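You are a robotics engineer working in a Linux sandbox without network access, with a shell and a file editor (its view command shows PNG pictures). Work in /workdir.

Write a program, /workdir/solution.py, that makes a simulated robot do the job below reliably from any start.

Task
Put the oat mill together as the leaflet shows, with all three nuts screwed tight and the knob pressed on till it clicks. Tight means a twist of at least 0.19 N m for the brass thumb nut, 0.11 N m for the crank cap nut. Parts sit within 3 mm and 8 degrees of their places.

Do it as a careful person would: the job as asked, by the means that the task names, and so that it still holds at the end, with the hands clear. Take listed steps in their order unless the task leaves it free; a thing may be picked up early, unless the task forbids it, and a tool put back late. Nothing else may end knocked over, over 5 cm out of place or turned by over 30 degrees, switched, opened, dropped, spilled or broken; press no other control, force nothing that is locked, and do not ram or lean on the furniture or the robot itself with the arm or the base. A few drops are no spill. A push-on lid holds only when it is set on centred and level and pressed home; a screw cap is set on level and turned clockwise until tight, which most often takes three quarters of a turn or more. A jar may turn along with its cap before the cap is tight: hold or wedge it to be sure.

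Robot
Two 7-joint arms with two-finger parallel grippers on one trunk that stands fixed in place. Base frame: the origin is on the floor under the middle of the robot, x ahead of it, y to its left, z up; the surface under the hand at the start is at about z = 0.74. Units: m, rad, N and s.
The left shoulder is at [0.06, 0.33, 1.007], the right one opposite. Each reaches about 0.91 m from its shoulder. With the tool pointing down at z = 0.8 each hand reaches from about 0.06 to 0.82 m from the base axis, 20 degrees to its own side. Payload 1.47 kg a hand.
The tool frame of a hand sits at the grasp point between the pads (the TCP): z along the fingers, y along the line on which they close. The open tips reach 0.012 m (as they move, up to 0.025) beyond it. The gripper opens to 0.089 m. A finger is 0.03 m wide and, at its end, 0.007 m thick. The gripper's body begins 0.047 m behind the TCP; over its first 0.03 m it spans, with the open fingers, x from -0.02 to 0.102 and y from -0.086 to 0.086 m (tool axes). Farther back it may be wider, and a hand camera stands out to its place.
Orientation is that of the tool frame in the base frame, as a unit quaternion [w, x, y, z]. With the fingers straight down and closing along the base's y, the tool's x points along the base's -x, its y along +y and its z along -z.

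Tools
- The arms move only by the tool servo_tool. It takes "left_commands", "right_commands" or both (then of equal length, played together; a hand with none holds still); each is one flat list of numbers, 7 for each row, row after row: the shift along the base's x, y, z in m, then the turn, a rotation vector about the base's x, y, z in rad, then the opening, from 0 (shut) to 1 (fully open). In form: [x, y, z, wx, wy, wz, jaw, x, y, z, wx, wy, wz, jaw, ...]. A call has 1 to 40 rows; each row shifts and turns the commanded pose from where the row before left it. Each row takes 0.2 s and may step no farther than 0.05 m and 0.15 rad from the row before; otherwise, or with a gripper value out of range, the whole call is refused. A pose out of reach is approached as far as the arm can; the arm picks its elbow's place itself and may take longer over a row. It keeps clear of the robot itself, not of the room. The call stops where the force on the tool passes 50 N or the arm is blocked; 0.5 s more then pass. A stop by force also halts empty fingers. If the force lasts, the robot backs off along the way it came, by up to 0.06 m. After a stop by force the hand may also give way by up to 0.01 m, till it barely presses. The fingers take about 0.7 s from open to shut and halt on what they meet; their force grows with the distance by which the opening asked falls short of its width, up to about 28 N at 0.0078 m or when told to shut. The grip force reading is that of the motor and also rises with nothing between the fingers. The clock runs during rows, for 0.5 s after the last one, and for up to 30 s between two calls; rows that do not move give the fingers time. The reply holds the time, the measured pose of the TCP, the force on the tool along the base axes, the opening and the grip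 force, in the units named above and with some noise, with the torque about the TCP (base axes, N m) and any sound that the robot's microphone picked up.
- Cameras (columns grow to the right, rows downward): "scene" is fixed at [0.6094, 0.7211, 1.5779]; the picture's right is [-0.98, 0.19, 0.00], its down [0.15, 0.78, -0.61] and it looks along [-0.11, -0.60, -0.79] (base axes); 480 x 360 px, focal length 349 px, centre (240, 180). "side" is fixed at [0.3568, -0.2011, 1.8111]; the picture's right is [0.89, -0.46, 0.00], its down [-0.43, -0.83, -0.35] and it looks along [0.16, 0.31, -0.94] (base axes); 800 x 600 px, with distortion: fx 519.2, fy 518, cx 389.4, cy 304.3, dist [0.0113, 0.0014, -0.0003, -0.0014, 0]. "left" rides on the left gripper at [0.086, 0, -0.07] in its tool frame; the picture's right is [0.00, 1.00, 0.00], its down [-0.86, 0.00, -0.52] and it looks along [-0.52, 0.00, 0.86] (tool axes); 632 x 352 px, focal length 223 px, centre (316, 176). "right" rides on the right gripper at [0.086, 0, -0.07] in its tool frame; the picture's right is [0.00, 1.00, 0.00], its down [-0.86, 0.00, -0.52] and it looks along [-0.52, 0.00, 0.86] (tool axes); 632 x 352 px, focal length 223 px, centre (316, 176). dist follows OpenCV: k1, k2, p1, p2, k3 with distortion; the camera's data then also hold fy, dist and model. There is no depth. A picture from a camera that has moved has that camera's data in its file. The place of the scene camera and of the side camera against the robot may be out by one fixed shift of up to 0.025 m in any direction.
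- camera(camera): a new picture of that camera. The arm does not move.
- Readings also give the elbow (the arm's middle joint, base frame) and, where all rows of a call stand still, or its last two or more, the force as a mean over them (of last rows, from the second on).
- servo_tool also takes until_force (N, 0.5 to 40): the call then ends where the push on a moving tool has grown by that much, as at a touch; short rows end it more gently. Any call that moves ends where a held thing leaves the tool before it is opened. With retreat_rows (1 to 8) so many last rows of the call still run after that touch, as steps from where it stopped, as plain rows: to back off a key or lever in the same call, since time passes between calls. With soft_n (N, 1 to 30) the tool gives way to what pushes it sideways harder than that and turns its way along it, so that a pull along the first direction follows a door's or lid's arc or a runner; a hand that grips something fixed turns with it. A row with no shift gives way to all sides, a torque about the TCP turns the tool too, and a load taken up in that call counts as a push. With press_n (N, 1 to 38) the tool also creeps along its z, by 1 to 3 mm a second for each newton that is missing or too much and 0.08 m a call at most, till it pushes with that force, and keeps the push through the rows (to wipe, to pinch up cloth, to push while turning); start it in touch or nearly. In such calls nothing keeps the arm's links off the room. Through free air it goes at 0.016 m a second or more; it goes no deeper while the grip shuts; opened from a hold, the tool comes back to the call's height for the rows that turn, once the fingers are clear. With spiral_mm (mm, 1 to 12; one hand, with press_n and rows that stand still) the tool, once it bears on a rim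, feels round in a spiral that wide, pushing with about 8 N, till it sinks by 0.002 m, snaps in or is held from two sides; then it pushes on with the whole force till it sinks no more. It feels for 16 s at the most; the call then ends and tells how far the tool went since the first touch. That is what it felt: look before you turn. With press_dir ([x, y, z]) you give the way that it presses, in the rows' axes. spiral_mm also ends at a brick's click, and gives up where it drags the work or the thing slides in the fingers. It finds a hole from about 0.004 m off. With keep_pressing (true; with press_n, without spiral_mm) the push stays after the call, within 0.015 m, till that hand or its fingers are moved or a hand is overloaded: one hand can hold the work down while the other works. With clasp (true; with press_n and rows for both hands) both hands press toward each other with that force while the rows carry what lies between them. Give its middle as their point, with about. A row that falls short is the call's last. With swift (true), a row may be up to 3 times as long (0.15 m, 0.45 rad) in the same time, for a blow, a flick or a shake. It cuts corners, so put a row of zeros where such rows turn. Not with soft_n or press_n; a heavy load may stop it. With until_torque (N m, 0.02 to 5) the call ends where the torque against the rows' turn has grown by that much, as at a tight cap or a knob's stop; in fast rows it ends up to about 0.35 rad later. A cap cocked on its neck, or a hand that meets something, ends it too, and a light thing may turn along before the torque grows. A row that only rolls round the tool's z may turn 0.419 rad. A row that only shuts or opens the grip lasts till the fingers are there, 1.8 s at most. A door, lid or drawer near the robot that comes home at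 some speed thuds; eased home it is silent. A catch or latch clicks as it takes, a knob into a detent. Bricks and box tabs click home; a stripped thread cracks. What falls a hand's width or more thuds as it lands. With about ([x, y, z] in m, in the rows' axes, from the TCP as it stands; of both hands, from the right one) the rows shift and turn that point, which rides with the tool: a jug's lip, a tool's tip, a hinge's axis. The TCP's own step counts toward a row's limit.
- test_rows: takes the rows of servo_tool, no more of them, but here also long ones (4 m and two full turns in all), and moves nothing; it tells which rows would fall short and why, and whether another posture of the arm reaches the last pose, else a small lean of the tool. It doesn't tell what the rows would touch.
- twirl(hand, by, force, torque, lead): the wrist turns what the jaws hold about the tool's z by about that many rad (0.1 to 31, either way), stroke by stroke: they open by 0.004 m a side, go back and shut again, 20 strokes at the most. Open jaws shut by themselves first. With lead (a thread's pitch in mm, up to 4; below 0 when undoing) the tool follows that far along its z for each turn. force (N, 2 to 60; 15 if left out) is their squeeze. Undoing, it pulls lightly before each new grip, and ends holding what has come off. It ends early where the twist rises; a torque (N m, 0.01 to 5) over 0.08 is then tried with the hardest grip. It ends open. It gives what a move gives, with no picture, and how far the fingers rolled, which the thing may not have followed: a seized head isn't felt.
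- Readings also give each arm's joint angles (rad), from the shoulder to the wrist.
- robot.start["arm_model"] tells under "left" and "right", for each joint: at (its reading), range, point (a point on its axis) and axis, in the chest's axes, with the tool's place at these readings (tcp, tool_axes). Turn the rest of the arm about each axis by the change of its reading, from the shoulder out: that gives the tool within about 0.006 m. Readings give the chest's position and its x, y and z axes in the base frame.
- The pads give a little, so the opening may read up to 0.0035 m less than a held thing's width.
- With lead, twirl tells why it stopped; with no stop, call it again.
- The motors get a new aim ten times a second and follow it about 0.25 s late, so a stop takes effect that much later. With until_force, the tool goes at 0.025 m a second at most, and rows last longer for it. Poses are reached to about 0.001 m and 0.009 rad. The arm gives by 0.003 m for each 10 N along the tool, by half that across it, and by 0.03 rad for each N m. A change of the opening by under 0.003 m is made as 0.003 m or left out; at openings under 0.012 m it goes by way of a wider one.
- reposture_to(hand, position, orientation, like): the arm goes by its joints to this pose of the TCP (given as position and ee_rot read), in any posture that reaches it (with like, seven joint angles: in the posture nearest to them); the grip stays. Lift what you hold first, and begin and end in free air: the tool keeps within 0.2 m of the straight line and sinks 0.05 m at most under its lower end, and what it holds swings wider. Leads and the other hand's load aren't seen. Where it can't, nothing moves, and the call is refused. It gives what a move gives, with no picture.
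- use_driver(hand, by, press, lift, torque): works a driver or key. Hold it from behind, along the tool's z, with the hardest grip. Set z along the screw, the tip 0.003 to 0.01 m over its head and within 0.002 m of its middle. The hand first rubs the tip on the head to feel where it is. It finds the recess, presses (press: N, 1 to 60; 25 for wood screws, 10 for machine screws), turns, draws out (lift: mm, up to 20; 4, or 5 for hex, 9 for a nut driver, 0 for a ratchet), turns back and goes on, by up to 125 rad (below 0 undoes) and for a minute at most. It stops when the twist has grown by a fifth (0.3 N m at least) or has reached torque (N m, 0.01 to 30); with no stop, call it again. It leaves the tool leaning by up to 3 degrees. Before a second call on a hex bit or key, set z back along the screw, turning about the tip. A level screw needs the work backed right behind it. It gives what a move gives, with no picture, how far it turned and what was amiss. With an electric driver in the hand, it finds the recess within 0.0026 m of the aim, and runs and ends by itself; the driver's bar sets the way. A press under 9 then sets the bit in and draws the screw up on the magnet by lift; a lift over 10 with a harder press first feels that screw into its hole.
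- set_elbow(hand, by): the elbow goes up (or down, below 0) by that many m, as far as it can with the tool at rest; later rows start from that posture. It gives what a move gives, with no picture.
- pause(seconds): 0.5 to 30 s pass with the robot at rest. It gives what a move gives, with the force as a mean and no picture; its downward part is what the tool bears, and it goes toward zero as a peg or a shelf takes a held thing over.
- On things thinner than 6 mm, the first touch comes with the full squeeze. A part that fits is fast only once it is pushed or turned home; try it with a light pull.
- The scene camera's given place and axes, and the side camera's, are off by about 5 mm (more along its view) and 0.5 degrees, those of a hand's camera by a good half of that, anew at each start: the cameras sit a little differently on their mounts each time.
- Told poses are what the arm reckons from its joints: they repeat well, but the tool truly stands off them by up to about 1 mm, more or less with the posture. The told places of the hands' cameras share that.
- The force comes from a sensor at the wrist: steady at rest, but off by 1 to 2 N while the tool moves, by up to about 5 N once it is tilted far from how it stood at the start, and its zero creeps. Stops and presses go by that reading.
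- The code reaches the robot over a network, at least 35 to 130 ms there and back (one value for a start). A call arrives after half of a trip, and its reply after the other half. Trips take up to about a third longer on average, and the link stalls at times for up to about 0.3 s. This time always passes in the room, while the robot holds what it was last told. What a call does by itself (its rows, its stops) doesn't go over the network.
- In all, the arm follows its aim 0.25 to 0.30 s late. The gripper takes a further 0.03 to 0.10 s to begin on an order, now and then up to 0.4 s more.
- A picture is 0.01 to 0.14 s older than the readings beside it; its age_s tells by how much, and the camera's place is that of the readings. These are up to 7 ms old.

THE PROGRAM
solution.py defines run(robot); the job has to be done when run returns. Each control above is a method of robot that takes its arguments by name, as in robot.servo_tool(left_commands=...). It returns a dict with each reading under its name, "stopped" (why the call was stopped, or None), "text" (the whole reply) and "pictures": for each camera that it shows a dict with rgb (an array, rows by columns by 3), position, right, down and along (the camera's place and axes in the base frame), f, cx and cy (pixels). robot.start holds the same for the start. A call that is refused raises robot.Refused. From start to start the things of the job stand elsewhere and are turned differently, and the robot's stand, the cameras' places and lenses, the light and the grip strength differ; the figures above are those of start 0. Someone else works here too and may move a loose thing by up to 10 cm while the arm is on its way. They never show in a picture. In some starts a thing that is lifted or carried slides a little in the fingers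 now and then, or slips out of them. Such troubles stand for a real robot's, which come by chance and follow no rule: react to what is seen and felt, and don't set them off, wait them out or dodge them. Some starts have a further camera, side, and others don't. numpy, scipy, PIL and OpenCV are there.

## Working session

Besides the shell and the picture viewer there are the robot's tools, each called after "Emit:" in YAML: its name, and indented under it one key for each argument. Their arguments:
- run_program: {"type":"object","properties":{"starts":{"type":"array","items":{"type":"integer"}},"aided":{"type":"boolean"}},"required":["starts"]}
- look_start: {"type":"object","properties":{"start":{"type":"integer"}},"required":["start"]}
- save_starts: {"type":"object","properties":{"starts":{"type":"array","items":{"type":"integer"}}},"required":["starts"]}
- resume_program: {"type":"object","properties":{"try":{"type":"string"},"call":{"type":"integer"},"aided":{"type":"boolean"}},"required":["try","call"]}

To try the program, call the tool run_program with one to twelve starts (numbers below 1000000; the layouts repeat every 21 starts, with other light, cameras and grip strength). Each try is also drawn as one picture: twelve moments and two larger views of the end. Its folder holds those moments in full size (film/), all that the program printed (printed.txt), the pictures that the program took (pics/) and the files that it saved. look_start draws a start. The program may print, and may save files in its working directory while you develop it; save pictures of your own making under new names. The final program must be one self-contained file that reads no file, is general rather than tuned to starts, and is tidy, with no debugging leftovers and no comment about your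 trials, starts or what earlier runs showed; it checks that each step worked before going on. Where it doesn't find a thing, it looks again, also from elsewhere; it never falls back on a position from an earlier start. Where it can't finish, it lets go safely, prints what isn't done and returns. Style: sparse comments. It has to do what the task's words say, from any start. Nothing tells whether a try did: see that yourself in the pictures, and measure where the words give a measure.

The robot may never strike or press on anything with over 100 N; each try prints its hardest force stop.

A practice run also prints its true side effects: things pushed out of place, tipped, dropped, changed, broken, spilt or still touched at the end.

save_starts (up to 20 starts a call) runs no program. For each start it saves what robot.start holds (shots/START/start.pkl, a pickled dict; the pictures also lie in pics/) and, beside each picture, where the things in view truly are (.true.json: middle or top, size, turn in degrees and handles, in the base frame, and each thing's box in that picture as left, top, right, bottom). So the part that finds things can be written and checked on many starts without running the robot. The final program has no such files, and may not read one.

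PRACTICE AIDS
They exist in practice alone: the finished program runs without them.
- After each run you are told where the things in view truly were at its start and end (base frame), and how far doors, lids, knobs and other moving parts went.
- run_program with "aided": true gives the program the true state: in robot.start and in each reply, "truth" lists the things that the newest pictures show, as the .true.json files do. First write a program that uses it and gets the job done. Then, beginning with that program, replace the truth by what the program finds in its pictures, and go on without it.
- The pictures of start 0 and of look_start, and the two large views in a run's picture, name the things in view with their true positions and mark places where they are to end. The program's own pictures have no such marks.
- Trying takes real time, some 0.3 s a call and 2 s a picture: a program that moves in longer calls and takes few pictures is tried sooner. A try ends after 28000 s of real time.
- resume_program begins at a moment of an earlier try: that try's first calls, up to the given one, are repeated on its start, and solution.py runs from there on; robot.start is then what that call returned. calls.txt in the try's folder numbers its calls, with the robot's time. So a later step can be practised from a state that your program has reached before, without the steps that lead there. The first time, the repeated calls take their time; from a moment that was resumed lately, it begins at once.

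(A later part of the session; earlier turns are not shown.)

```bash
cd /workdir; dev/lg 24 30 326 376 130; echo; dev/lg 24 22 396 432 130 | head -24
```

```text
 #326 522s r servo 1 [ 4.7 6.9 -18.1] -> [ 618.7 -392.1 823.2] F [-0.1 0. -1.4] w33.9
 #327 524s r servo 11 [ 8.2 14.8 -36.3] uf6} -> [ 626.3 -376.4 786.5] F [-0.2 0.1 -1. ] w33.9
 fit48 pick cone burr v[89, 90] [631.4 -367.4 748.9 yaw -129.2 lean 0.0@86] moved [-0.2 -0.1 0. ] [-0. 0. -0.] ag 0.36
 #329 526s r servo 3 [0. 0. 0.] -> [ 626.7 -377.1 787.7] F [-0.2 -0.4 0.7] w16.0
 #330 528s r servo 7 [ 0. 0. 30.] -> [ 626.1 -376.8 816.5] F [-0.1 0.2 -1.5] w16.0
 fit49 check_load cone burr v[91] [-6.7 0.0 39.7 yaw -169.0 lean 155.0@-0] moved [0. 0. 0.] [-0. -0. 0.1] ag 0.22
 #332 531s r servo 11 [ 0. 0. 225.] -> [ 625.9 -376.5 1042.6] F [ 0. 0.1 -1.3] w16.0
 #333 536s r repos -> [ 586.2 -16.9 1036.7] F [ 0. 0.1 -1.2] w16.0
 #334 537s r servo 3 [ 8.6 5.1 -25. ] -> [ 595.2 -11.8 1011.6] F [-0.3 0.1 -1.6] w15.7
 #336 539s r servo 4 [-64.2 3.3 -15. ] -> [530.8 -8.8 995.9] F [-0.2 0.1 -1.2] w15.7
 fit50 check_load cone burr v[93] [-6.6 0.0 39.8 yaw -169.1 lean 155.0@0] moved [0.1 0. 0.1] [ 0. 0. -0.] ag 0.25
 fit51 locate axle v[92, 93] [582.3 -10.3 824.8 yaw -90.1 lean 0.4@11] moved [0.5 0. 0. ] [-0.1 0.4 0. ] ag 0.40
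 #338 540s r servo 2 [ 0. 0. 17.] -> [ 530.9 -8.7 1013.4] F [ 0.1 0.3 -1.3] w15.7
 #339 541s r servo 4 [50.2 8.8 0. ] -> [ 580.9 0.8 1013.5] F [-0.3 0.2 -1.2] w15.7
 #340 542s r servo 2 [ 0. 0. -25.] -> [580.6 0.1 988.6] F [-0.3 0.2 -1.1] w15.7
 sunk cone burr 200.9 for 201
 fit52 check_load cone burr v[94] [-6.6 0.1 39.8 yaw -169.1 lean 155.0@0] moved [ 0. 0.1 -0. ] [ 0. 0. -0.] ag 0.25
 fit53 locate axle v[92, 93, 94] [582.5 -10.4 824.8 yaw -90.1 lean 0.4@31] moved [ 0.1 -0. 0. ] [-0.1 -0.1 0. ] ag 0.44
 #342 543s r servo 1 [ 0.1 0.1 -0.1] -> [580.8 0.4 988.8] F [-0.2 0.1 -0.9] w15.7
 #343 547s r servo 16 [ 0. 0. -20.1] uf4} -> [581.7 0.5 969.2] F [-0.3 0.1 -1.4] w15.7
 sunk cone burr 181.5 for 181
 sunk cone burr 181.5 for 190
 fit54 check_load cone burr v[95] [-6.6 0.1 39.8 yaw -169.0 lean 155.0@0] moved [ 0. -0. 0.] [-0. 0. 0.1] ag 0.24
 fit55 locate axle v[92, 93, 94, 95] [582.8 -10.5 824.8 yaw -90.1 lean 0.3@63] moved [ 0.1 0. -0. ] [-0.1 -0.2 0. ] ag 0.44
 #345 548s r servo 1 [-0.1 0. 0.7] -> [581.7 0.5 969.1] F [-0.3 0.1 -1.4] w15.7
 #346 550s r servo 15 [ 0. 0. -18.4] uf4} -> [581.3 0.7 965.2] F [-0.2 0.3 -0.9] w15.7 row 7 (right hand): touch"}
 fit56 check_load cone burr v[96] [-6.5 0.1 39.8 yaw -169.0 lean 155.0@0] moved [ 0. -0. 0.] [-0. 0. 0.1] ag 0.24
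 PROBING
 #348 551s r servo 1 [0. 0. 1.5] -> [581.3 0.7 966.3] F [-0.2 0.2 -1.4] w15.7
 #349 552s r servo 1 [0.8 0. 0. ] uf4} -> [582.1 0.8 966.4] F [-0.2 0.1 -1.6] w15.7
 #350 554s r servo 6 [ 0. 0. -4.7] uf4} -> [582.1 1.2 965.4] F [-0.4 0.2 2.4] w15.7 row 6 (right hand): touch"}
 #351 554s r servo 1 [0. 0. 1.3] -> [582.1 1. 966.2] F [ 0. 0.2 -1.6] w15.7
 #352 555s r servo 1 [-0.4 0.6 0. ] uf4} -> [581.6 1.9 966.3] F [-0.1 0.4 -1.6] w15.7
 #353 557s r servo 6 [ 0. 0. -4.6] uf4} -> [581.8 2.2 965.3] F [-0.3 0. -0.5] w15.7 row 5 (right hand): touch"}
 #354 558s r servo 1 [0. 0. 1.4] -> [581.7 2. 966. ] F [ 0. 0.2 -1.5] w15.7
 #355 558s r servo 1 [-0.7 0. 0. ] uf4} -> [581.8 2. 966.2] F [-0.1 0.2 -1.6] w15.7
 #356 560s r servo 6 [ 0. 0. -4.5] uf4} -> [581.9 2.4 965.4] F [-0.1 -0.1 -0.5] w15.7 row 5 (right hand): touch"}
 #357 561s r servo 1 [0. 0. 1.3] -> [581.7 2.1 966.2] F [-0.1 -0.1 -1.4] w15.7
 #358 562s r servo 1 [-0.4 -0.6 0. ] uf4} -> [581.7 2.2 966.4] F [-0.2 -0.2 -1.4] w15.7
 #359 563s r servo 6 [ 0. 0. -4.7] uf4} -> [581.6 2.2 965.5] F [-0.2 0.1 -0.6] w15.7 row 5 (right hand): touch"}
 #360 564s r servo 1 [0. 0. 1.2] -> [581.6 2.1 966.2] F [-0.2 0.1 -1.2] w15.7
 #361 565s r servo 1 [ 0.4 -0.6 0. ] uf4} -> [582.2 1.2 966.2] F [-0.5 0.1 -1.4] w15.7
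 #362 566s r servo 6 [ 0. 0. -4.5] uf4} -> [582.2 1.8 965.3] F [-0.4 0.2 -0.4] w15.7 row 5 (right hand): touch"}
 #363 567s r servo 1 [0. 0. 1.4] -> [582.3 1.9 966.2] F [-0.2 0.1 -1.4] w15.7
 #364 568s r servo 1 [ 0.7 -0. 0. ] uf4} -> [583.1 2.4 966.3] F [-0.4 0.2 -1.3] w15.7

 #396 624s r servo 2 [ 0. 0. 17.] -> [ 680.2 -28. 1013.7] F [-0.3 0.6 0.2] w18.0
 #397 625s r servo 3 [-48.5 7.2 0. ] -> [ 631. -20.1 1013.9] F [-0.3 0.3 0.3] w18.0
 #398 626s r servo 2 [ 0. 0. -25.] -> [631.4 -20.4 988.7] F [-0.3 0.6 0.2] w18.0
 sunk cone burr 201.0 for 201
 fit51 check_load cone burr v[85] [-6.9 -0.0 38.6 yaw -125.8 lean 155.2@-0] moved [-0. -0. -0.] [-0.1 -0. 0.3] ag 0.37
 fit52 locate axle v[83, 84, 85] [632.9 -10.8 825.8 yaw -89.9 lean 0.1@132] moved [ 0. -0. 0.] [-0. -0.1 0. ] ag 0.41
 #400 627s r servo 1 [ 0. 0. -0.] -> [631.7 -20.5 989. ] F [-0.3 0.5 0.4] w18.0
 #401 631s r servo 16 [ 0. 0. -20.3] uf4} -> [631.6 -20.1 967.8] F [-0.4 0.2 0.4] w18.0
 sunk cone burr 180.1 for 181
 sunk cone burr 180.1 for 190
 fit53 check_load cone burr v[86] [-6.9 -0.0 38.6 yaw -125.5 lean 155.2@-0] moved [0. 0. 0.] [-0.1 -0. 0.2] ag 0.36
 fit54 locate axle v[83, 84, 85, 86] [633.0 -10.7 825.8 yaw -89.9 lean 0.1@171] moved [0. 0. 0.] [ 0. -0.1 0. ] ag 0.44
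 #403 632s r servo 1 [ 0. -0. -0.6] -> [631.7 -20. 966.8] F [-0.5 0.6 0.3] w18.0
 #404 634s r servo 13 [ 0. 0. -16.1] uf4} -> [631.8 -20.2 965. ] F [-0.5 0.3 1.1] w18.0 row 5 (right hand): touch"}
 fit55 check_load cone burr v[87] [-6.9 -0.0 38.6 yaw -125.3 lean 155.2@-0] moved [-0. 0. 0.] [-0.1 -0. 0.2] ag 0.37
 PROBING
 #406 635s r servo 1 [0. 0. 1.5] -> [631.5 -20.3 966.5] F [-0.6 0.4 0.5] w18.0
 #407 636s r servo 1 [1.1 0.3 0. ] uf4} -> [632.6 -20.5 966.2] F [-0.3 0.8 0.3] w18.0
 #408 638s r servo 6 [ 0. 0. -4.7] uf4} -> [633.4 -20.4 965.1] F [-0.5 0.8 4.4] w18.0 row 6 (right hand): touch"}
 #409 639s r servo 1 [0. 0. 1.4] -> [633.4 -20.3 966. ] F [-0.4 0.7 0.4] w18.0
 #410 640s r servo 1 [-0.4 0.6 0. ] uf4} -> [633.5 -20.3 966.3] F [-0.4 0.7 0.5] w18.0
 #411 642s r servo 7 [ 0. 0. -4.8] uf4} -> [633.3 -19.6 965.2] F [-0.7 0.3 4.8] w18.0 row 7 (right hand): touch"}
 #412 642s r servo 1 [0. 0. 1.3] -> [633.3 -19.7 966.1] F [-0.5 0.3 0.3] w18.0
 #413 643s r servo 1 [-0.7 0. 0. ] uf4} -> [632.4 -19.8 966.4] F [-0.2 0.7 0.2] w18.0
```

```bash
cd /workdir; wc -l src/*.py; cat mk.sh; ls dev; cat src/90_mill.py
```

```text
  115 src/10_geometry.py
   60 src/15_hand.py
  215 src/20_shapes.py
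  191 src/30_view.py
   66 src/35_calibrate.py
   51 src/40_kin.py
  132 src/41_arm.py
  171 src/50_bench.py
  245 src/60_find.py
  160 src/70_plan.py
  253 src/80_job.py
  281 src/90_mill.py
 1940 total
#!/bin/sh
# usage: mk.sh [dev files]  -> solution.py
cd /workdir; cat src/*.py > solution.py; for f in "$@"; do echo >> solution.py; cat dev/$f.py >> solution.py; done; python -m py_compile solution.py
ba.py
ba2.py
cache_b18_0.pkl
cache_b18_1.pkl
cache_b18_10.pkl
cache_b18_11.pkl
cache_b18_2.pkl
cache_b18_3.pkl
cache_b18_4.pkl
cache_b18_5.pkl
cache_b18_6.pkl
cache_b18_7.pkl
cache_b18_8.pkl
cache_b18_9.pkl
cal18.pkl
common.py
d1.py
draw.py
e1.py
e2.py
e3.py
e4.py
ed.py
explib.py
f1.py
f2.py
f3.py
fits.py
found18.pkl
hook.py
lg
lib.py
mkres.py
p1.py
prep.py
q.py
q2.py
res.py
sm
t1.py
t2.py
t3.py
t4.py
t5.py
true18.pkl
vs.py
world21.py


# The mill

Step = collections.namedtuple("Step", "shape x seat lips torque", defaults=(None,))
Step.__doc__ = "A part's place in the mill (mm), and the heights at which it meets other parts on its way down."

ROD_TOP, AXLE_TOP, HEX_TOP = (BASE, 168), (AXLE, 189), (AXLE, 178)
LEAFLET = [Step(CUP, 0, 20, [(BASE, 23)]),
           Step(SIEVE, 0, 51, [(CUP, 57)]),
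           Step(POST, -ROD_X, 20, [ROD_TOP]),
           Step(POST, ROD_X, 20, [ROD_TOP]),
           Step(DECK, 0, 76, [ROD_TOP]),
           Step(AXLE, 0, 76, [(DECK, 88)]),
           Step(CONE, 0, 91, [AXLE_TOP, HEX_TOP]),
           Step(RING, 0, 88, [AXLE_TOP, (DECK, 96)]),
           Step(HOPPER, 0, 96, [AXLE_TOP, (RING, 110)]),
           Step(POST, -ROD_X, 88, [ROD_TOP]),
           Step(POST, ROD_X, 88, [ROD_TOP]),
           Step(BRIDGE, 0, 144, [AXLE_TOP, HEX_TOP, ROD_TOP]),
           Step(NUT, -ROD_X, 156, [ROD_TOP], 0.19),
           Step(NUT, ROD_X, 156, [ROD_TOP], 0.19),
           Step(CRANK, 0, 156, [AXLE_TOP, HEX_TOP]),
           Step(CAP, 0, 180, [(CRANK, 189)], 0.11),
           Step(KNOB, PIN_X, 180, [(CRANK, 195)])]
THREAD = 6.4
TORQUE_RESERVE = 1.45
PLAY = {AXLE: leeway((1, 1, 0.1), (1, 1, 0.3)), CRANK: leeway((2, 2, 0.2), (1, 1, 5))}


def probes(keyed):
    """Sideways shifts (m) and twists (rad) to try where a part has caught on a rim, the likeliest first."""
    shifts = [0 * EX] + [0.7 * MM * ring * way for ring in (1, 2, 3) for way in heading(circle(60 / ring))]
    options = itertools.product(shifts, np.array([0, -1, 1, -2, 2]) * keyed if keyed else [0])
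    return sorted(options, key=lambda option: np.hypot(norm(option[0]) / MM, 0.8 * option[1] / (keyed or 1)))[1:45]


class Job(Hands):
    def __init__(self, robot):
        super().__init__(robot, [step.shape for step in LEAFLET])
        self.done = 0

    def mate(self, shape):
        return next(thing for thing in (self.bench.base, *self.bench.fitted) if thing.shape is shape)

    def place_at(self, step, lip, height):
        """Pose of the part at this height in the mill when it is in line with the lip."""
        base, mate = self.bench.base.pose, self.mate(lip[0]).pose
        spot = apply(mate, [step.x * MM, 0, base[2, 3] + lip[1] * MM - mate[2, 3]])
        yaw = bearing(base[:3, 0])
        if step.shape is not BRIDGE:
            yaw += wrap(bearing(mate[:3, 0]) - yaw, lip[0].period or 1e-6)
        return frame(np.r_[spot[:2], base[2, 3] + height * MM], spin(yaw))

    def resting(self, step):
        """Height at which the part comes to rest without being turned."""
        return step.seat + THREAD * bool(step.torque)

    def site(self, step, without=None):
        height = self.resting(step)
        return Site(self.bench, self.place_at(step, step.lips[-1], height), (step.lips[0][1] + 12 - height) * MM, without)

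    def height(self, thing):
        return (thing.pose[2, 3] - self.bench.base.pose[2, 3]) / MM

    def locate(self, thing, views):
        stiffness = PLAY.get(thing.shape, leeway((2, 2, 0.02), (0.02, 0.02, 1)))
        thing.pose = refine(thing.shape, thing.pose, views, stiffness, others=self.bench.around(thing), pivot=0 * EZ)

    def fetch(self, step):
        for _ in range(4):
            if not any(thing.shape is step.shape for thing in self.bench.loose):
                self.look_everywhere()
            if not any(thing.shape is step.shape for thing in self.bench.loose):
                raise Trouble(f"the {step.shape.name} is nowhere to be seen")
            plan, thing, pose, site = plan_fetch(self.bench, self.arms, step.shape, functools.partial(self.site, step))
            if plan.arm is None:
                self.look_again(thing)
                raise Trouble(f"the {step.shape.name} cannot be taken as it lies")
            thing.pose = pose
            self.pick(thing, plan)
            if site is None:
                return plan.arm
            self.set_down(plan.arm, [site])
        raise Trouble(f"no good hold on the {step.shape.name}")

    def lower(self, arm, height, pace):
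        if self.height(arm.load) > height + 0.5:
            arm.move(shifted(arm.aim, (height - self.height(arm.load)) * MM * EZ), step=pace * MM, rest=2, until_force=4)
        return self.height(arm.load)

    def sink(self, arm, height, enough, pace, keyed=0):
        """Lowers the held part; where it catches too high, feels for the way on."""
        while self.lower(arm, height, pace) > enough:
            if self.check_load(arm, [arm.look()]) > 1.5 * MM:
                continue
            caught, free, axis = self.height(arm.load), shifted(arm.pose, 1.5 * MM * EZ), arm.load.pose[:3, 3]
            for shift, twist in probes(keyed):
                arm.move(shifted(arm.aim, (free - arm.aim)[2, 3] * EZ), rest=0)
                if not arm.move(shifted(turned(free, twist * EZ, axis), shift), step=4 * MM, rest=0, until_force=4):
                    if self.lower(arm, caught - 3.5, 1.2) < caught - 1.8:
                        break
            else:
                arm.move(free)
                raise Trouble(f"the {arm.held.shape.name} does not go in")

    def insert(self, arm, step):
        turn, resting = self.best_turn(arm, self.site(step)), self.resting(step)

        def tool(lip, height):
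            return self.place_at(step, lip, height) @ turn @ inv(arm.held.pose)

        first = step.lips[0]
        views = self.side_views(arm, tool(first, first[1] + 20))
        if views:
            self.check_load(arm, views[-1:])
            self.locate(self.mate(first[0]), views)
        self.travel(arm, tool(first, first[1] + 12))
        for lip, below in zip(step.lips, [lip[1] + 3 for lip in step.lips[1:]] + [resting + 3]):
            self.sink(arm, lip[1] + 12, lip[1] + 14, 5)
            views.append(arm.look())
            self.check_load(arm, views[-1:])
            self.locate(self.mate(lip[0]), views)
            arm.move(tool(lip, self.height(arm.load)), step=4 * MM, rest=0)
            keyed = 13 if lip is HEX_TOP and step.shape is not BRIDGE else 2 if step.shape is RING else 0.5 * step.shape.long
            through = max(lip[1] - 15, below)
            self.sink(arm, through, through + 1.5, 1.5, keyed * DEG)
        self.sink(arm, resting + 8, resting + 10, 5)
        self.sink(arm, resting - 6, resting + (1.5 if step.shape is CAP else 2.2), 1.2)
        self.let_go(arm)
        thing = Thing(step.shape, self.place_at(step, step.lips[-1], resting) @ turn)
        self.bench.fitted.append(thing)
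        if self.is_gone(thing, [arm.look()]) and self.is_gone(thing, self.views_round(thing.centre)):
            arm.lost = self.bench.fitted.pop()
            raise Trouble(f"the {step.shape.name} did not stay in its place")

    def steady_crank(self, arm, wrench):
        """Takes the crank by its pin, from outside the room that the other hand needs for turning."""
        crank = self.mate(CRANK)
        site = Site(self.bench, crank.pose, 0.01, crank)
        rims = [(norm(abs(box[:, :2]).max(0)) + 0.015) * way + z * EZ for box in hand_boxes(CAP.grip.width + RELEASE)
                for z in np.arange(*box[:, 2], 0.01) for way in heading(circle(5))]
        site.points = np.r_[site.points, apply(shifted(wrench, -THREAD * MM * EZ), rims)]
        plan = plan_grasp([arm], CRANK, PIN_GRIP, site, site)
        if plan.arm is None:
            raise Trouble("the crank cannot be held")
        arm.open(PIN_GRIP.width + plan.spread)
        self.travel(arm, crank.pose @ plan.grasp @ frame(-0.03 * EZ))
        self.locate(crank, [arm.look()])
        arm.steadying = True
        arm.move(crank.pose @ plan.grasp, step=4 * MM, until_force=5)
        arm.open(0)
        if not 1.5 * MM < arm.width < 9 * MM:
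            raise Trouble("the fingers missed the crank's pin")
        askew = wrap(bearing(self.bench.base.pose[:3, 0]) - bearing(crank.pose[:3, 0])) * EZ
        arm.move(turned(arm.aim, askew, crank.pose[:3, 3]), step=3 * MM, until_force=6)
        crank.pose = turned(crank.pose, askew, crank.pose[:3, 3])

    def release_crank(self):
        for arm, other in itertools.permutations(self.arms):
            if arm.steadying:
                self.park(other)
                arm.open(0.02)
                arm.move(arm.aim @ frame(-0.03 * EZ), step=8 * MM)
                arm.steadying = False

    def screw(self, step, nut):
        grip = nut.shape.grip
        over = nut.pose[:3, 3] + ((grip.low + 1.5) * MM + fingertip(grip.width)) * EZ
        arm = min(self.arms, key=lambda arm: norm(over - arm.shoulder))
        wrenches = {arm: upright_tool(over, bearing(over - arm.shoulder) + circle(30)) for arm in self.arms}
        if nut.shape is CAP and self.arms[0].reaches(wrenches[self.arms[0]]).any():
            arm = self.arms[0]
        _, k = Site(self.bench, nut.pose, 0.015, nut).choose([arm], wrenches[arm], hand_boxes(grip.width + RELEASE))
        grasp = inv(nut.pose) @ wrenches[arm][k]
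        if nut.shape is CAP:
            self.steady_crank(next(other for other in self.arms if other is not arm), nut.pose @ grasp)
        arm.open(grip.width + 14 * MM)
        self.travel(arm, shifted(nut.pose @ grasp, 0.015 * EZ))
        self.locate(nut, [arm.look()])
        arm.move(nut.pose @ grasp, step=3 * MM, until_force=5)
        start, stopped = arm.pose, ""
        for _ in range(6):
            stopped = stopped or arm.call("twirl", hand=arm.side, by=25, lead=1, torque=step.torque * TORQUE_RESERVE)
        nut.pose = shifted(nut.pose, (arm.pose - start)[2, 3] * EZ)
        arm.aim = arm.pose
        arm.open(grip.width + 14 * MM)
        arm.move(shifted(arm.aim, 0.02 * EZ), step=8 * MM)
        gone = self.is_gone(nut, [arm.look()])
        self.release_crank()
        if "torque asked" not in stopped or gone or abs(self.height(nut) - step.seat) > 2.5:
            raise Trouble(f"the {nut.shape.name} is not tight")

    def press(self, knob):
        """Presses the knob on with the shut fingers, harder and harder until it clicks."""
        top = apply(knob.pose, KNOB.height * EZ)
        Ts = np.concatenate([upright_tool(top, circle(15)) @ frame(R=rot(pitch * EY)) for pitch in (0, 0.15)]) @ frame(-fingertip(0) * EZ)
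        arm, k = Site(self.bench, knob.pose, 0.04, knob).choose(self.arms, Ts, hand_boxes(0))
        arm.open(0)
        self.travel(arm, shifted(Ts[k], 0.012 * EZ))
        touched = arm.move(shifted(Ts[k], -6 * MM * EZ), step=1.2 * MM, until_force=3)
        for force in (8, 14, 19, 24, 29, 34, 38, 38):
            if touched and not self.clicked():
                arm.rest(6, press_n=force, press_dir=[0, 0, -1])
        arm.move(shifted(arm.aim, 0.06 * EZ), step=8 * MM)
        arm.aim = arm.pose
        if not self.clicked():
            raise Trouble("the knob has not clicked")

    def clicked(self):
        return any(sound in arm.heard for arm in self.arms for sound in ("snap", "click"))

    def find_on_mill(self, step, lost):
        """Whether a part that was lost on its way in has dropped to its seat or hangs above it."""
        shape, resting = step.shape, self.resting(step)
        seat = Thing(shape, self.place_at(step, step.lips[-1], resting))
        if norm((lost.pose - seat.pose)[:2, 3]) > 0.012:
            return False
        views, others = self.views_round(seat.centre), self.bench.around(seat, 0.15)
        rises = np.arange(0, step.lips[0][1] + 2 - resting)[:, None] * MM * EZ
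        T = max(frame(seat.pose[:3, 3] + rises, lost.pose), key=lambda T: agreement(shape, T, views, others))
        thing = Thing(shape, refine(shape, aligned(shape, T, views, others), views, leeway(2, 5), others=others))
        if clearness(shape, thing.pose, views, others) < 0.65:
            return False
        seated = self.height(thing) < resting + 2.2 and lean(thing.pose) < 5 * DEG
        (self.bench.fitted if seated else self.bench.loose).append(thing)
        return True

    def recover(self, step):
        """Empties the hands and finds out what has become of a part that slipped."""
        self.release_crank()
        for arm in self.arms:
            if arm.held:
                self.put_aside(arm)
            if arm.lost:
                lost, arm.lost = arm.lost, None
                if not self.find_on_mill(step, lost):
                    self.follow_up(lost.centre)

    def fit(self, step):
        self.recover(step)
        if len(self.bench.fitted) == self.done:
            arm = self.fetch(step)
            for each in self.arms:
                each.heard = ""
            self.insert(arm, step)
        if step.torque:
            self.screw(step, self.bench.fitted[-1])
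        if step.shape is KNOB:
            self.press(self.bench.fitted[-1])
        self.done += 1

    def withdraw(self):
        self.release_crank()
        for arm in self.arms:
            if arm.held:
                self.put_aside(arm)
            self.park(arm)


def persist(action, tries):
    for _ in range(tries - 1):
        try:
            return action()
        except Trouble as trouble:
            print(f"Trying again: {trouble}.")
    return action()


def run(robot):
    job = Job(robot)
    try:
        persist(job.survey, 2)
        for step in LEAFLET:
            persist(functools.partial(job.fit, step), 6)
        print("The mill is assembled.")
    except Trouble as trouble:
        print(f"Stopped: {trouble}. Not done: {', '.join(step.shape.name for step in LEAFLET[job.done:])}.")
    if job.bench:
        with contextlib.suppress(Trouble):
            persist(job.withdraw, 3)
```

```bash
cd /workdir; cat src/80_job.py
```

```text
# Handling parts

# Lookouts of the left hand: ahead of the mill and to its left (m); yaw, pitch and roll (degrees).
LOOKOUTS = [(-0.15, 0.4, 0, 0, 0), (-0.15, 0.26, 150, 0, 0), (-0.15, 0.13, -80, 0, -20), (-0.15, 0, -150, 0, 0),
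            (-0.08, 0.03, -150, -22, 0), (-0.05, 0, -90, 20, 0), (0, 0.02, -30, 0, 0), (-0.03, 0.04, 80, 0, 20),
            (-0.08, 0.1, 150, -22, 0), (0, 0.16, 90, 20, 0), (0, 0.3, 150, 0, 0), (0, 0.4, 80, 0, 0), (0, 0.36, -80, 0, 0)]


def lookouts(arm, mill, height):
    for ahead, aside, yaw, pitch, roll in LOOKOUTS:
        p = np.array([mill[0] + ahead, mill[1] + arm.sign * aside, height])
        T = upright_tool(p, bearing(p - arm.shoulder) + arm.sign * yaw * DEG)
        yield arm.drawn_in(T @ frame(R=rot(np.array([arm.sign * roll, pitch, 0]) * DEG)))


def is_short(A, B):
    return is_near(A, B, 0.12) and norm(rotvec(A @ inv(B))) < 0.1


class Hands:
    """Moves both arms about the bench, looks for things, takes them and sets them down."""

    def __init__(self, robot, parts):
        self.robot, self.parts = robot, parts
        self.arms = [Arm(robot, side) for side in ("left", "right")]
        self.bench = None
        self.sightings = []

    def route(self, arm, goal):
        """Two poses over the arm's start and its goal, with a clear way through them."""
        boxes = arm.boxes()
        points = np.concatenate([self.bench.obstacles()] + [other.skin() for other in self.arms if other is not arm])

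        def clear(path, margin):
            return self.bench.gaps(path, boxes, points, max(margin, 0) + MM).min() >= margin

        ends = np.array([arm.aim, goal])
        if is_short(*ends) and clear(line(*ends, 0.01), 7 * MM):
            return ends
        margins = self.bench.gaps(ends, boxes, points, 5 * MM) - 3 * MM
        margins[margins < -2 * MM] = -np.inf
        for margin in (25 * MM, 10 * MM):
            for height in np.arange(ends[:, 2, 3].min(), self.bench.table + 0.42, 0.025):
                over = [arm.drawn_in(shifted(T, max(height - T[2, 3], 0) * EZ)) for T in ends]
                if (arm.reaches(over[1][None])[0] and clear(arm.sweep(*over), margin)
                        and all(clear(line(end, T, 0.01), least) for end, T, least in zip(ends, over, margins))):
                    return over
        raise Trouble("there is no clear way for the hand")

    def with_room(self, arm, T):
        """T, raised and drawn in as far as it takes for the hand to stand free; None if that does not help."""
        Ts = np.array([arm.drawn_in(shifted(T, rise * EZ)) for rise in np.arange(0, 0.25, 0.015)])
        free = arm.reaches(Ts) & (self.bench.gaps(Ts, arm.boxes(), self.bench.obstacles(), 0.012) > 0.01)
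        return Ts[np.argmax(free)] if free.any() else None

    def travel(self, arm, goal):
        for other in self.arms:
            if other is not arm and goal is not arm.parking and not other.steadying:
                self.park(other)

        def go(way, T):
            if not is_near(arm.aim, T, 0.3 * MM) and way(T):
                raise Trouble("the arm was stopped on its way")

        for _ in range(3):
            first, second = self.route(arm, goal)
            if is_near(arm.aim, first, MM):
                break
            go(arm.move, first)
        go(arm.move if is_short(first, second) else arm.reposture, second)
        go(arm.move, goal)

    def park(self, arm):
        if not is_near(arm.pose, arm.parking, 0.02):
            self.travel(arm, arm.parking)

    def views_from(self, arm, poses):
        views = []
        for T in poses:
            T = self.with_room(arm, T)
            if T is not None:
                self.travel(arm, T)
                views.append(arm.look())
        return views

    def side_views(self, arm, T):
        return self.views_from(arm, [T @ frame(side * EY) for side in (-0.05, 0.05)])

    def views_round(self, point):
        arm = min(self.arms, key=lambda arm: norm(arm.shoulder - point))
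        arm.open(FULL_OPENING)
        yaws = bearing(point - arm.shoulder) + np.array([-150, -90, -30, 30, 90, 150]) * DEG
        return self.views_from(arm, upright_tool(point + 0.04 * heading(yaws) + 0.12 * EZ, yaws))

    def missing(self):
        known = self.bench.loose + self.bench.fitted + [arm.held for arm in self.arms if arm.held]
        return list((collections.Counter(self.parts) - collections.Counter(thing.shape for thing in known)).elements())

    def survey(self):
        for arm in self.arms:
            arm.reposture(arm.parking)
        mill = spot_base([*self.robot.start["pictures"].values(), self.robot.camera(camera="scene")["pictures"]["scene"]])
        views, cloud = [], []
        for arm in self.arms:
            own = []
            for T in lookouts(arm, MIDDLE_OF_REACH if mill is None else mill, TABLE_HEIGHT + 0.28):
                with contextlib.suppress(Trouble):
                    arm.reposture(T)
                    arm.rest(1)
                    own.append(arm.look())
            arm.reposture(arm.parking)
            cloud.append(calibrate(own))
            views += own
        mill = spot_base([view.picture for view in views])
        if mill is None:
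            raise Trouble("the mill's base is not in sight")
        self.bench = Bench(views, np.concatenate(cloud), mill)
        search = Search(self.bench, views)
        self.sightings = search.find(self.parts)
        self.follow_up()
        self.bench.scenery = np.r_[self.bench.scenery, search.strangers()]

    def is_gone(self, thing, views):
        """Whether the pictures show the thing's place well enough to tell that it is no longer there."""
        shape, others = thing.shape, self.bench.around(thing, 0.15)
        views = [view for view in views if norm(view.eye - thing.centre) < 0.45
                 and len(view.edges(shape, thing.pose, others)[0]) > 0.5 * len(shape.edges(apply(inv(thing.pose), view.eye))[0])]
        if not views:
            return False
        T = refine(shape, thing.pose, views, leeway((1, 1, 0.3), 0.5), (2, 1.5, 1), others)
        return clearness(shape, T, views, others) < 0.5 or not is_near(T, thing.pose, 6 * MM)

    def take_stock(self, views, focus=None):
        gone = [thing for thing in self.bench.loose if self.is_gone(thing, views)]
        self.bench.loose = [thing for thing in self.bench.loose if thing not in gone]
        self.sightings += [Sighting(0.5, thing) for thing in gone]
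        if self.missing() and views:
            self.sightings += Search(self.bench, views, focus).find(self.missing())

    def follow_up(self, point=None):
        """Looks closely at the point, and then wherever a missing part may have been sighted."""
        visited, tries = [], collections.Counter()
        while True:
            if point is not None:
                visited.append(np.r_[point[:2], self.bench.table])
                self.take_stock(self.views_round(visited[-1]), visited[-1])
            self.sightings = [Sighting(rating, thing) for rating, thing in self.sightings
                              if thing.shape in self.missing() and tries[thing.shape] < 3 + self.parts.count(thing.shape)
                              and all(norm((thing.centre - spot)[:2]) > 0.04 for spot in visited)]
            if not self.sightings:
                return
            thing = max(self.sightings, key=by_rating).thing
            tries[thing.shape] += 1
            point = thing.centre

    def look_again(self, thing):
        self.bench.loose.remove(thing)
        self.follow_up(thing.centre)

    def look_everywhere(self):
        views = []
        for arm in self.arms:
            arm.open(FULL_OPENING)
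            middle = self.bench.base.centre + np.random.uniform(-0.04, 0.04, 3)
            views += self.views_from(arm, lookouts(arm, middle, self.bench.table + 0.26))
        self.take_stock(views)
        self.follow_up()

    def pick(self, thing, plan):
        arm, shape, bench = plan.arm, thing.shape, self.bench
        level = lean(thing.pose) < 0.5 * DEG and shape is not CRANK
        stiffness = leeway((5, 5, 0.1), (0.1, 0.1, 3)) if level else leeway((4, 4, 0.7), 3)
        before = self.with_room(arm, thing.pose @ plan.grasp @ frame(-0.06 * EZ))
        if before is None:
            raise Trouble(f"there is no room over the {shape.name}")
        arm.open(FULL_OPENING if not level else plan.grip.width + plan.spread)
        views = [] if level else self.side_views(arm, before)
        arm.open(plan.grip.width + plan.spread)
        self.travel(arm, before)
        views.append(arm.look())
        for other in bench.loose:
            if norm(other.centre - thing.centre) < 0.15 and self.is_gone(other, views):
                self.look_again(other)
                raise Trouble(f"the {other.shape.name} has been moved")
        thing.pose = refine(shape, thing.pose, views, stiffness, others=bench.around(thing))
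        grasp = thing.pose @ plan.grasp
        arm.move(grasp @ frame(-0.04 * EZ), rest=0)
        blocked = arm.move(grasp, step=4 * MM, until_force=6)
        if not blocked:
            thing.pose = refine(shape, thing.pose, views + [arm.look()], stiffness, (2, 1.5, 1, 1), bench.around(thing))
            arm.open(0)
        if blocked or abs(arm.width + MM - plan.grip.width) > 3.5 * MM:
            arm.open(plan.grip.width + plan.spread)
            arm.move(grasp @ frame(-0.04 * EZ), step=8 * MM)
            self.look_again(thing)
            raise Trouble(f"the fingers missed the {shape.name}")
        bench.loose.remove(thing)
        arm.held, arm.grip = Thing(shape, squared(plan.grip, inv(arm.pose) @ thing.pose)), plan.grip
        width = arm.width
        arm.move(shifted(grasp, LIFT * EZ), step=6 * MM)
        if self.check_load(arm, [arm.look()], 0.2 if level else 1) > 3.5 * MM or arm.width < width - 2 * MM:
            arm.move(grasp, step=2 * MM, until_force=3)
            self.let_go(arm)
            arm.lost = thing
            raise Trouble(f"the {shape.name} slid in the fingers")

    def check_load(self, arm, views, pitch=0.2):
        """Corrects where the part sits in the fingers and returns how far it has slid."""
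        held, views = arm.held, [view.from_tool() for view in views]
        down = unit(-arm.pose[2, :3] * [1, 0, 1])
        slide = max(np.arange(0, min(arm.grip.high - arm.grip.low + 4, 30)) * MM,
                    key=lambda by: agreement(held.shape, shifted(held.pose, by * down), views) - 0.04 * (by > 0))
        stiffness = leeway((0.3, 0.5, 1.5 if slide else 0.2), (0.1, pitch, 0.1 if arm.grip.flat else 2), upright_axes(held.pose))
        held.pose = refine(held.shape, shifted(held.pose, slide * down), views, stiffness, (2, 1.5, 1, 1),
                           pivot=apply(inv(held.pose), 0.017 * EZ))
        return slide

    def best_turn(self, arm, site):
        """The turn about its own axis with which the held part is best left at the site."""
        options = spin(circle(arm.held.shape.period / DEG or 5))
        boxes = swept_boxes(arm.grip.width, arm.grip.width + RELEASE)
        return options[site.choose([arm], site.pose @ options @ inv(arm.held.pose), boxes)[1]]

    def let_go(self, arm):
        thing, arm.held = arm.load, None
        arm.open(arm.grip.width + RELEASE)
        arm.move(shifted(arm.aim, LIFT * EZ), step=8 * MM)
        return thing

    def set_down(self, arm, sites):
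        for site in sites:
            with contextlib.suppress(Trouble):
                pose = site.pose @ self.best_turn(arm, site)
                break
        else:
            raise Trouble(f"there is no place for the {arm.held.shape.name}")
        self.travel(arm, shifted(pose, 0.02 * EZ) @ inv(arm.held.pose))
        self.check_load(arm, [arm.look()])
        arm.move(shifted(pose, -4 * MM * EZ) @ inv(arm.held.pose), step=1.5 * MM, until_force=3)
        thing = self.let_go(arm)
        if lean(thing.pose) < 5 * DEG:
            self.bench.loose.append(Thing(thing.shape, self.bench.levelled(thing.shape, thing.pose)))
        else:
            self.follow_up(thing.centre)

    def put_aside(self, arm):
        bench, shape = self.bench, arm.held.shape
        holder = [Site(bench, bench.fixtures[0].pose, LIFT)] * (shape is AXLE)
        self.set_down(arm, itertools.chain(holder, (
            resting_site(bench, arm.held, spot, turn) for lying in (shape is AXLE, True)
            for spot in bench.free_spots(shape.radius, 5) for turn in rests(shape, lying))))
```

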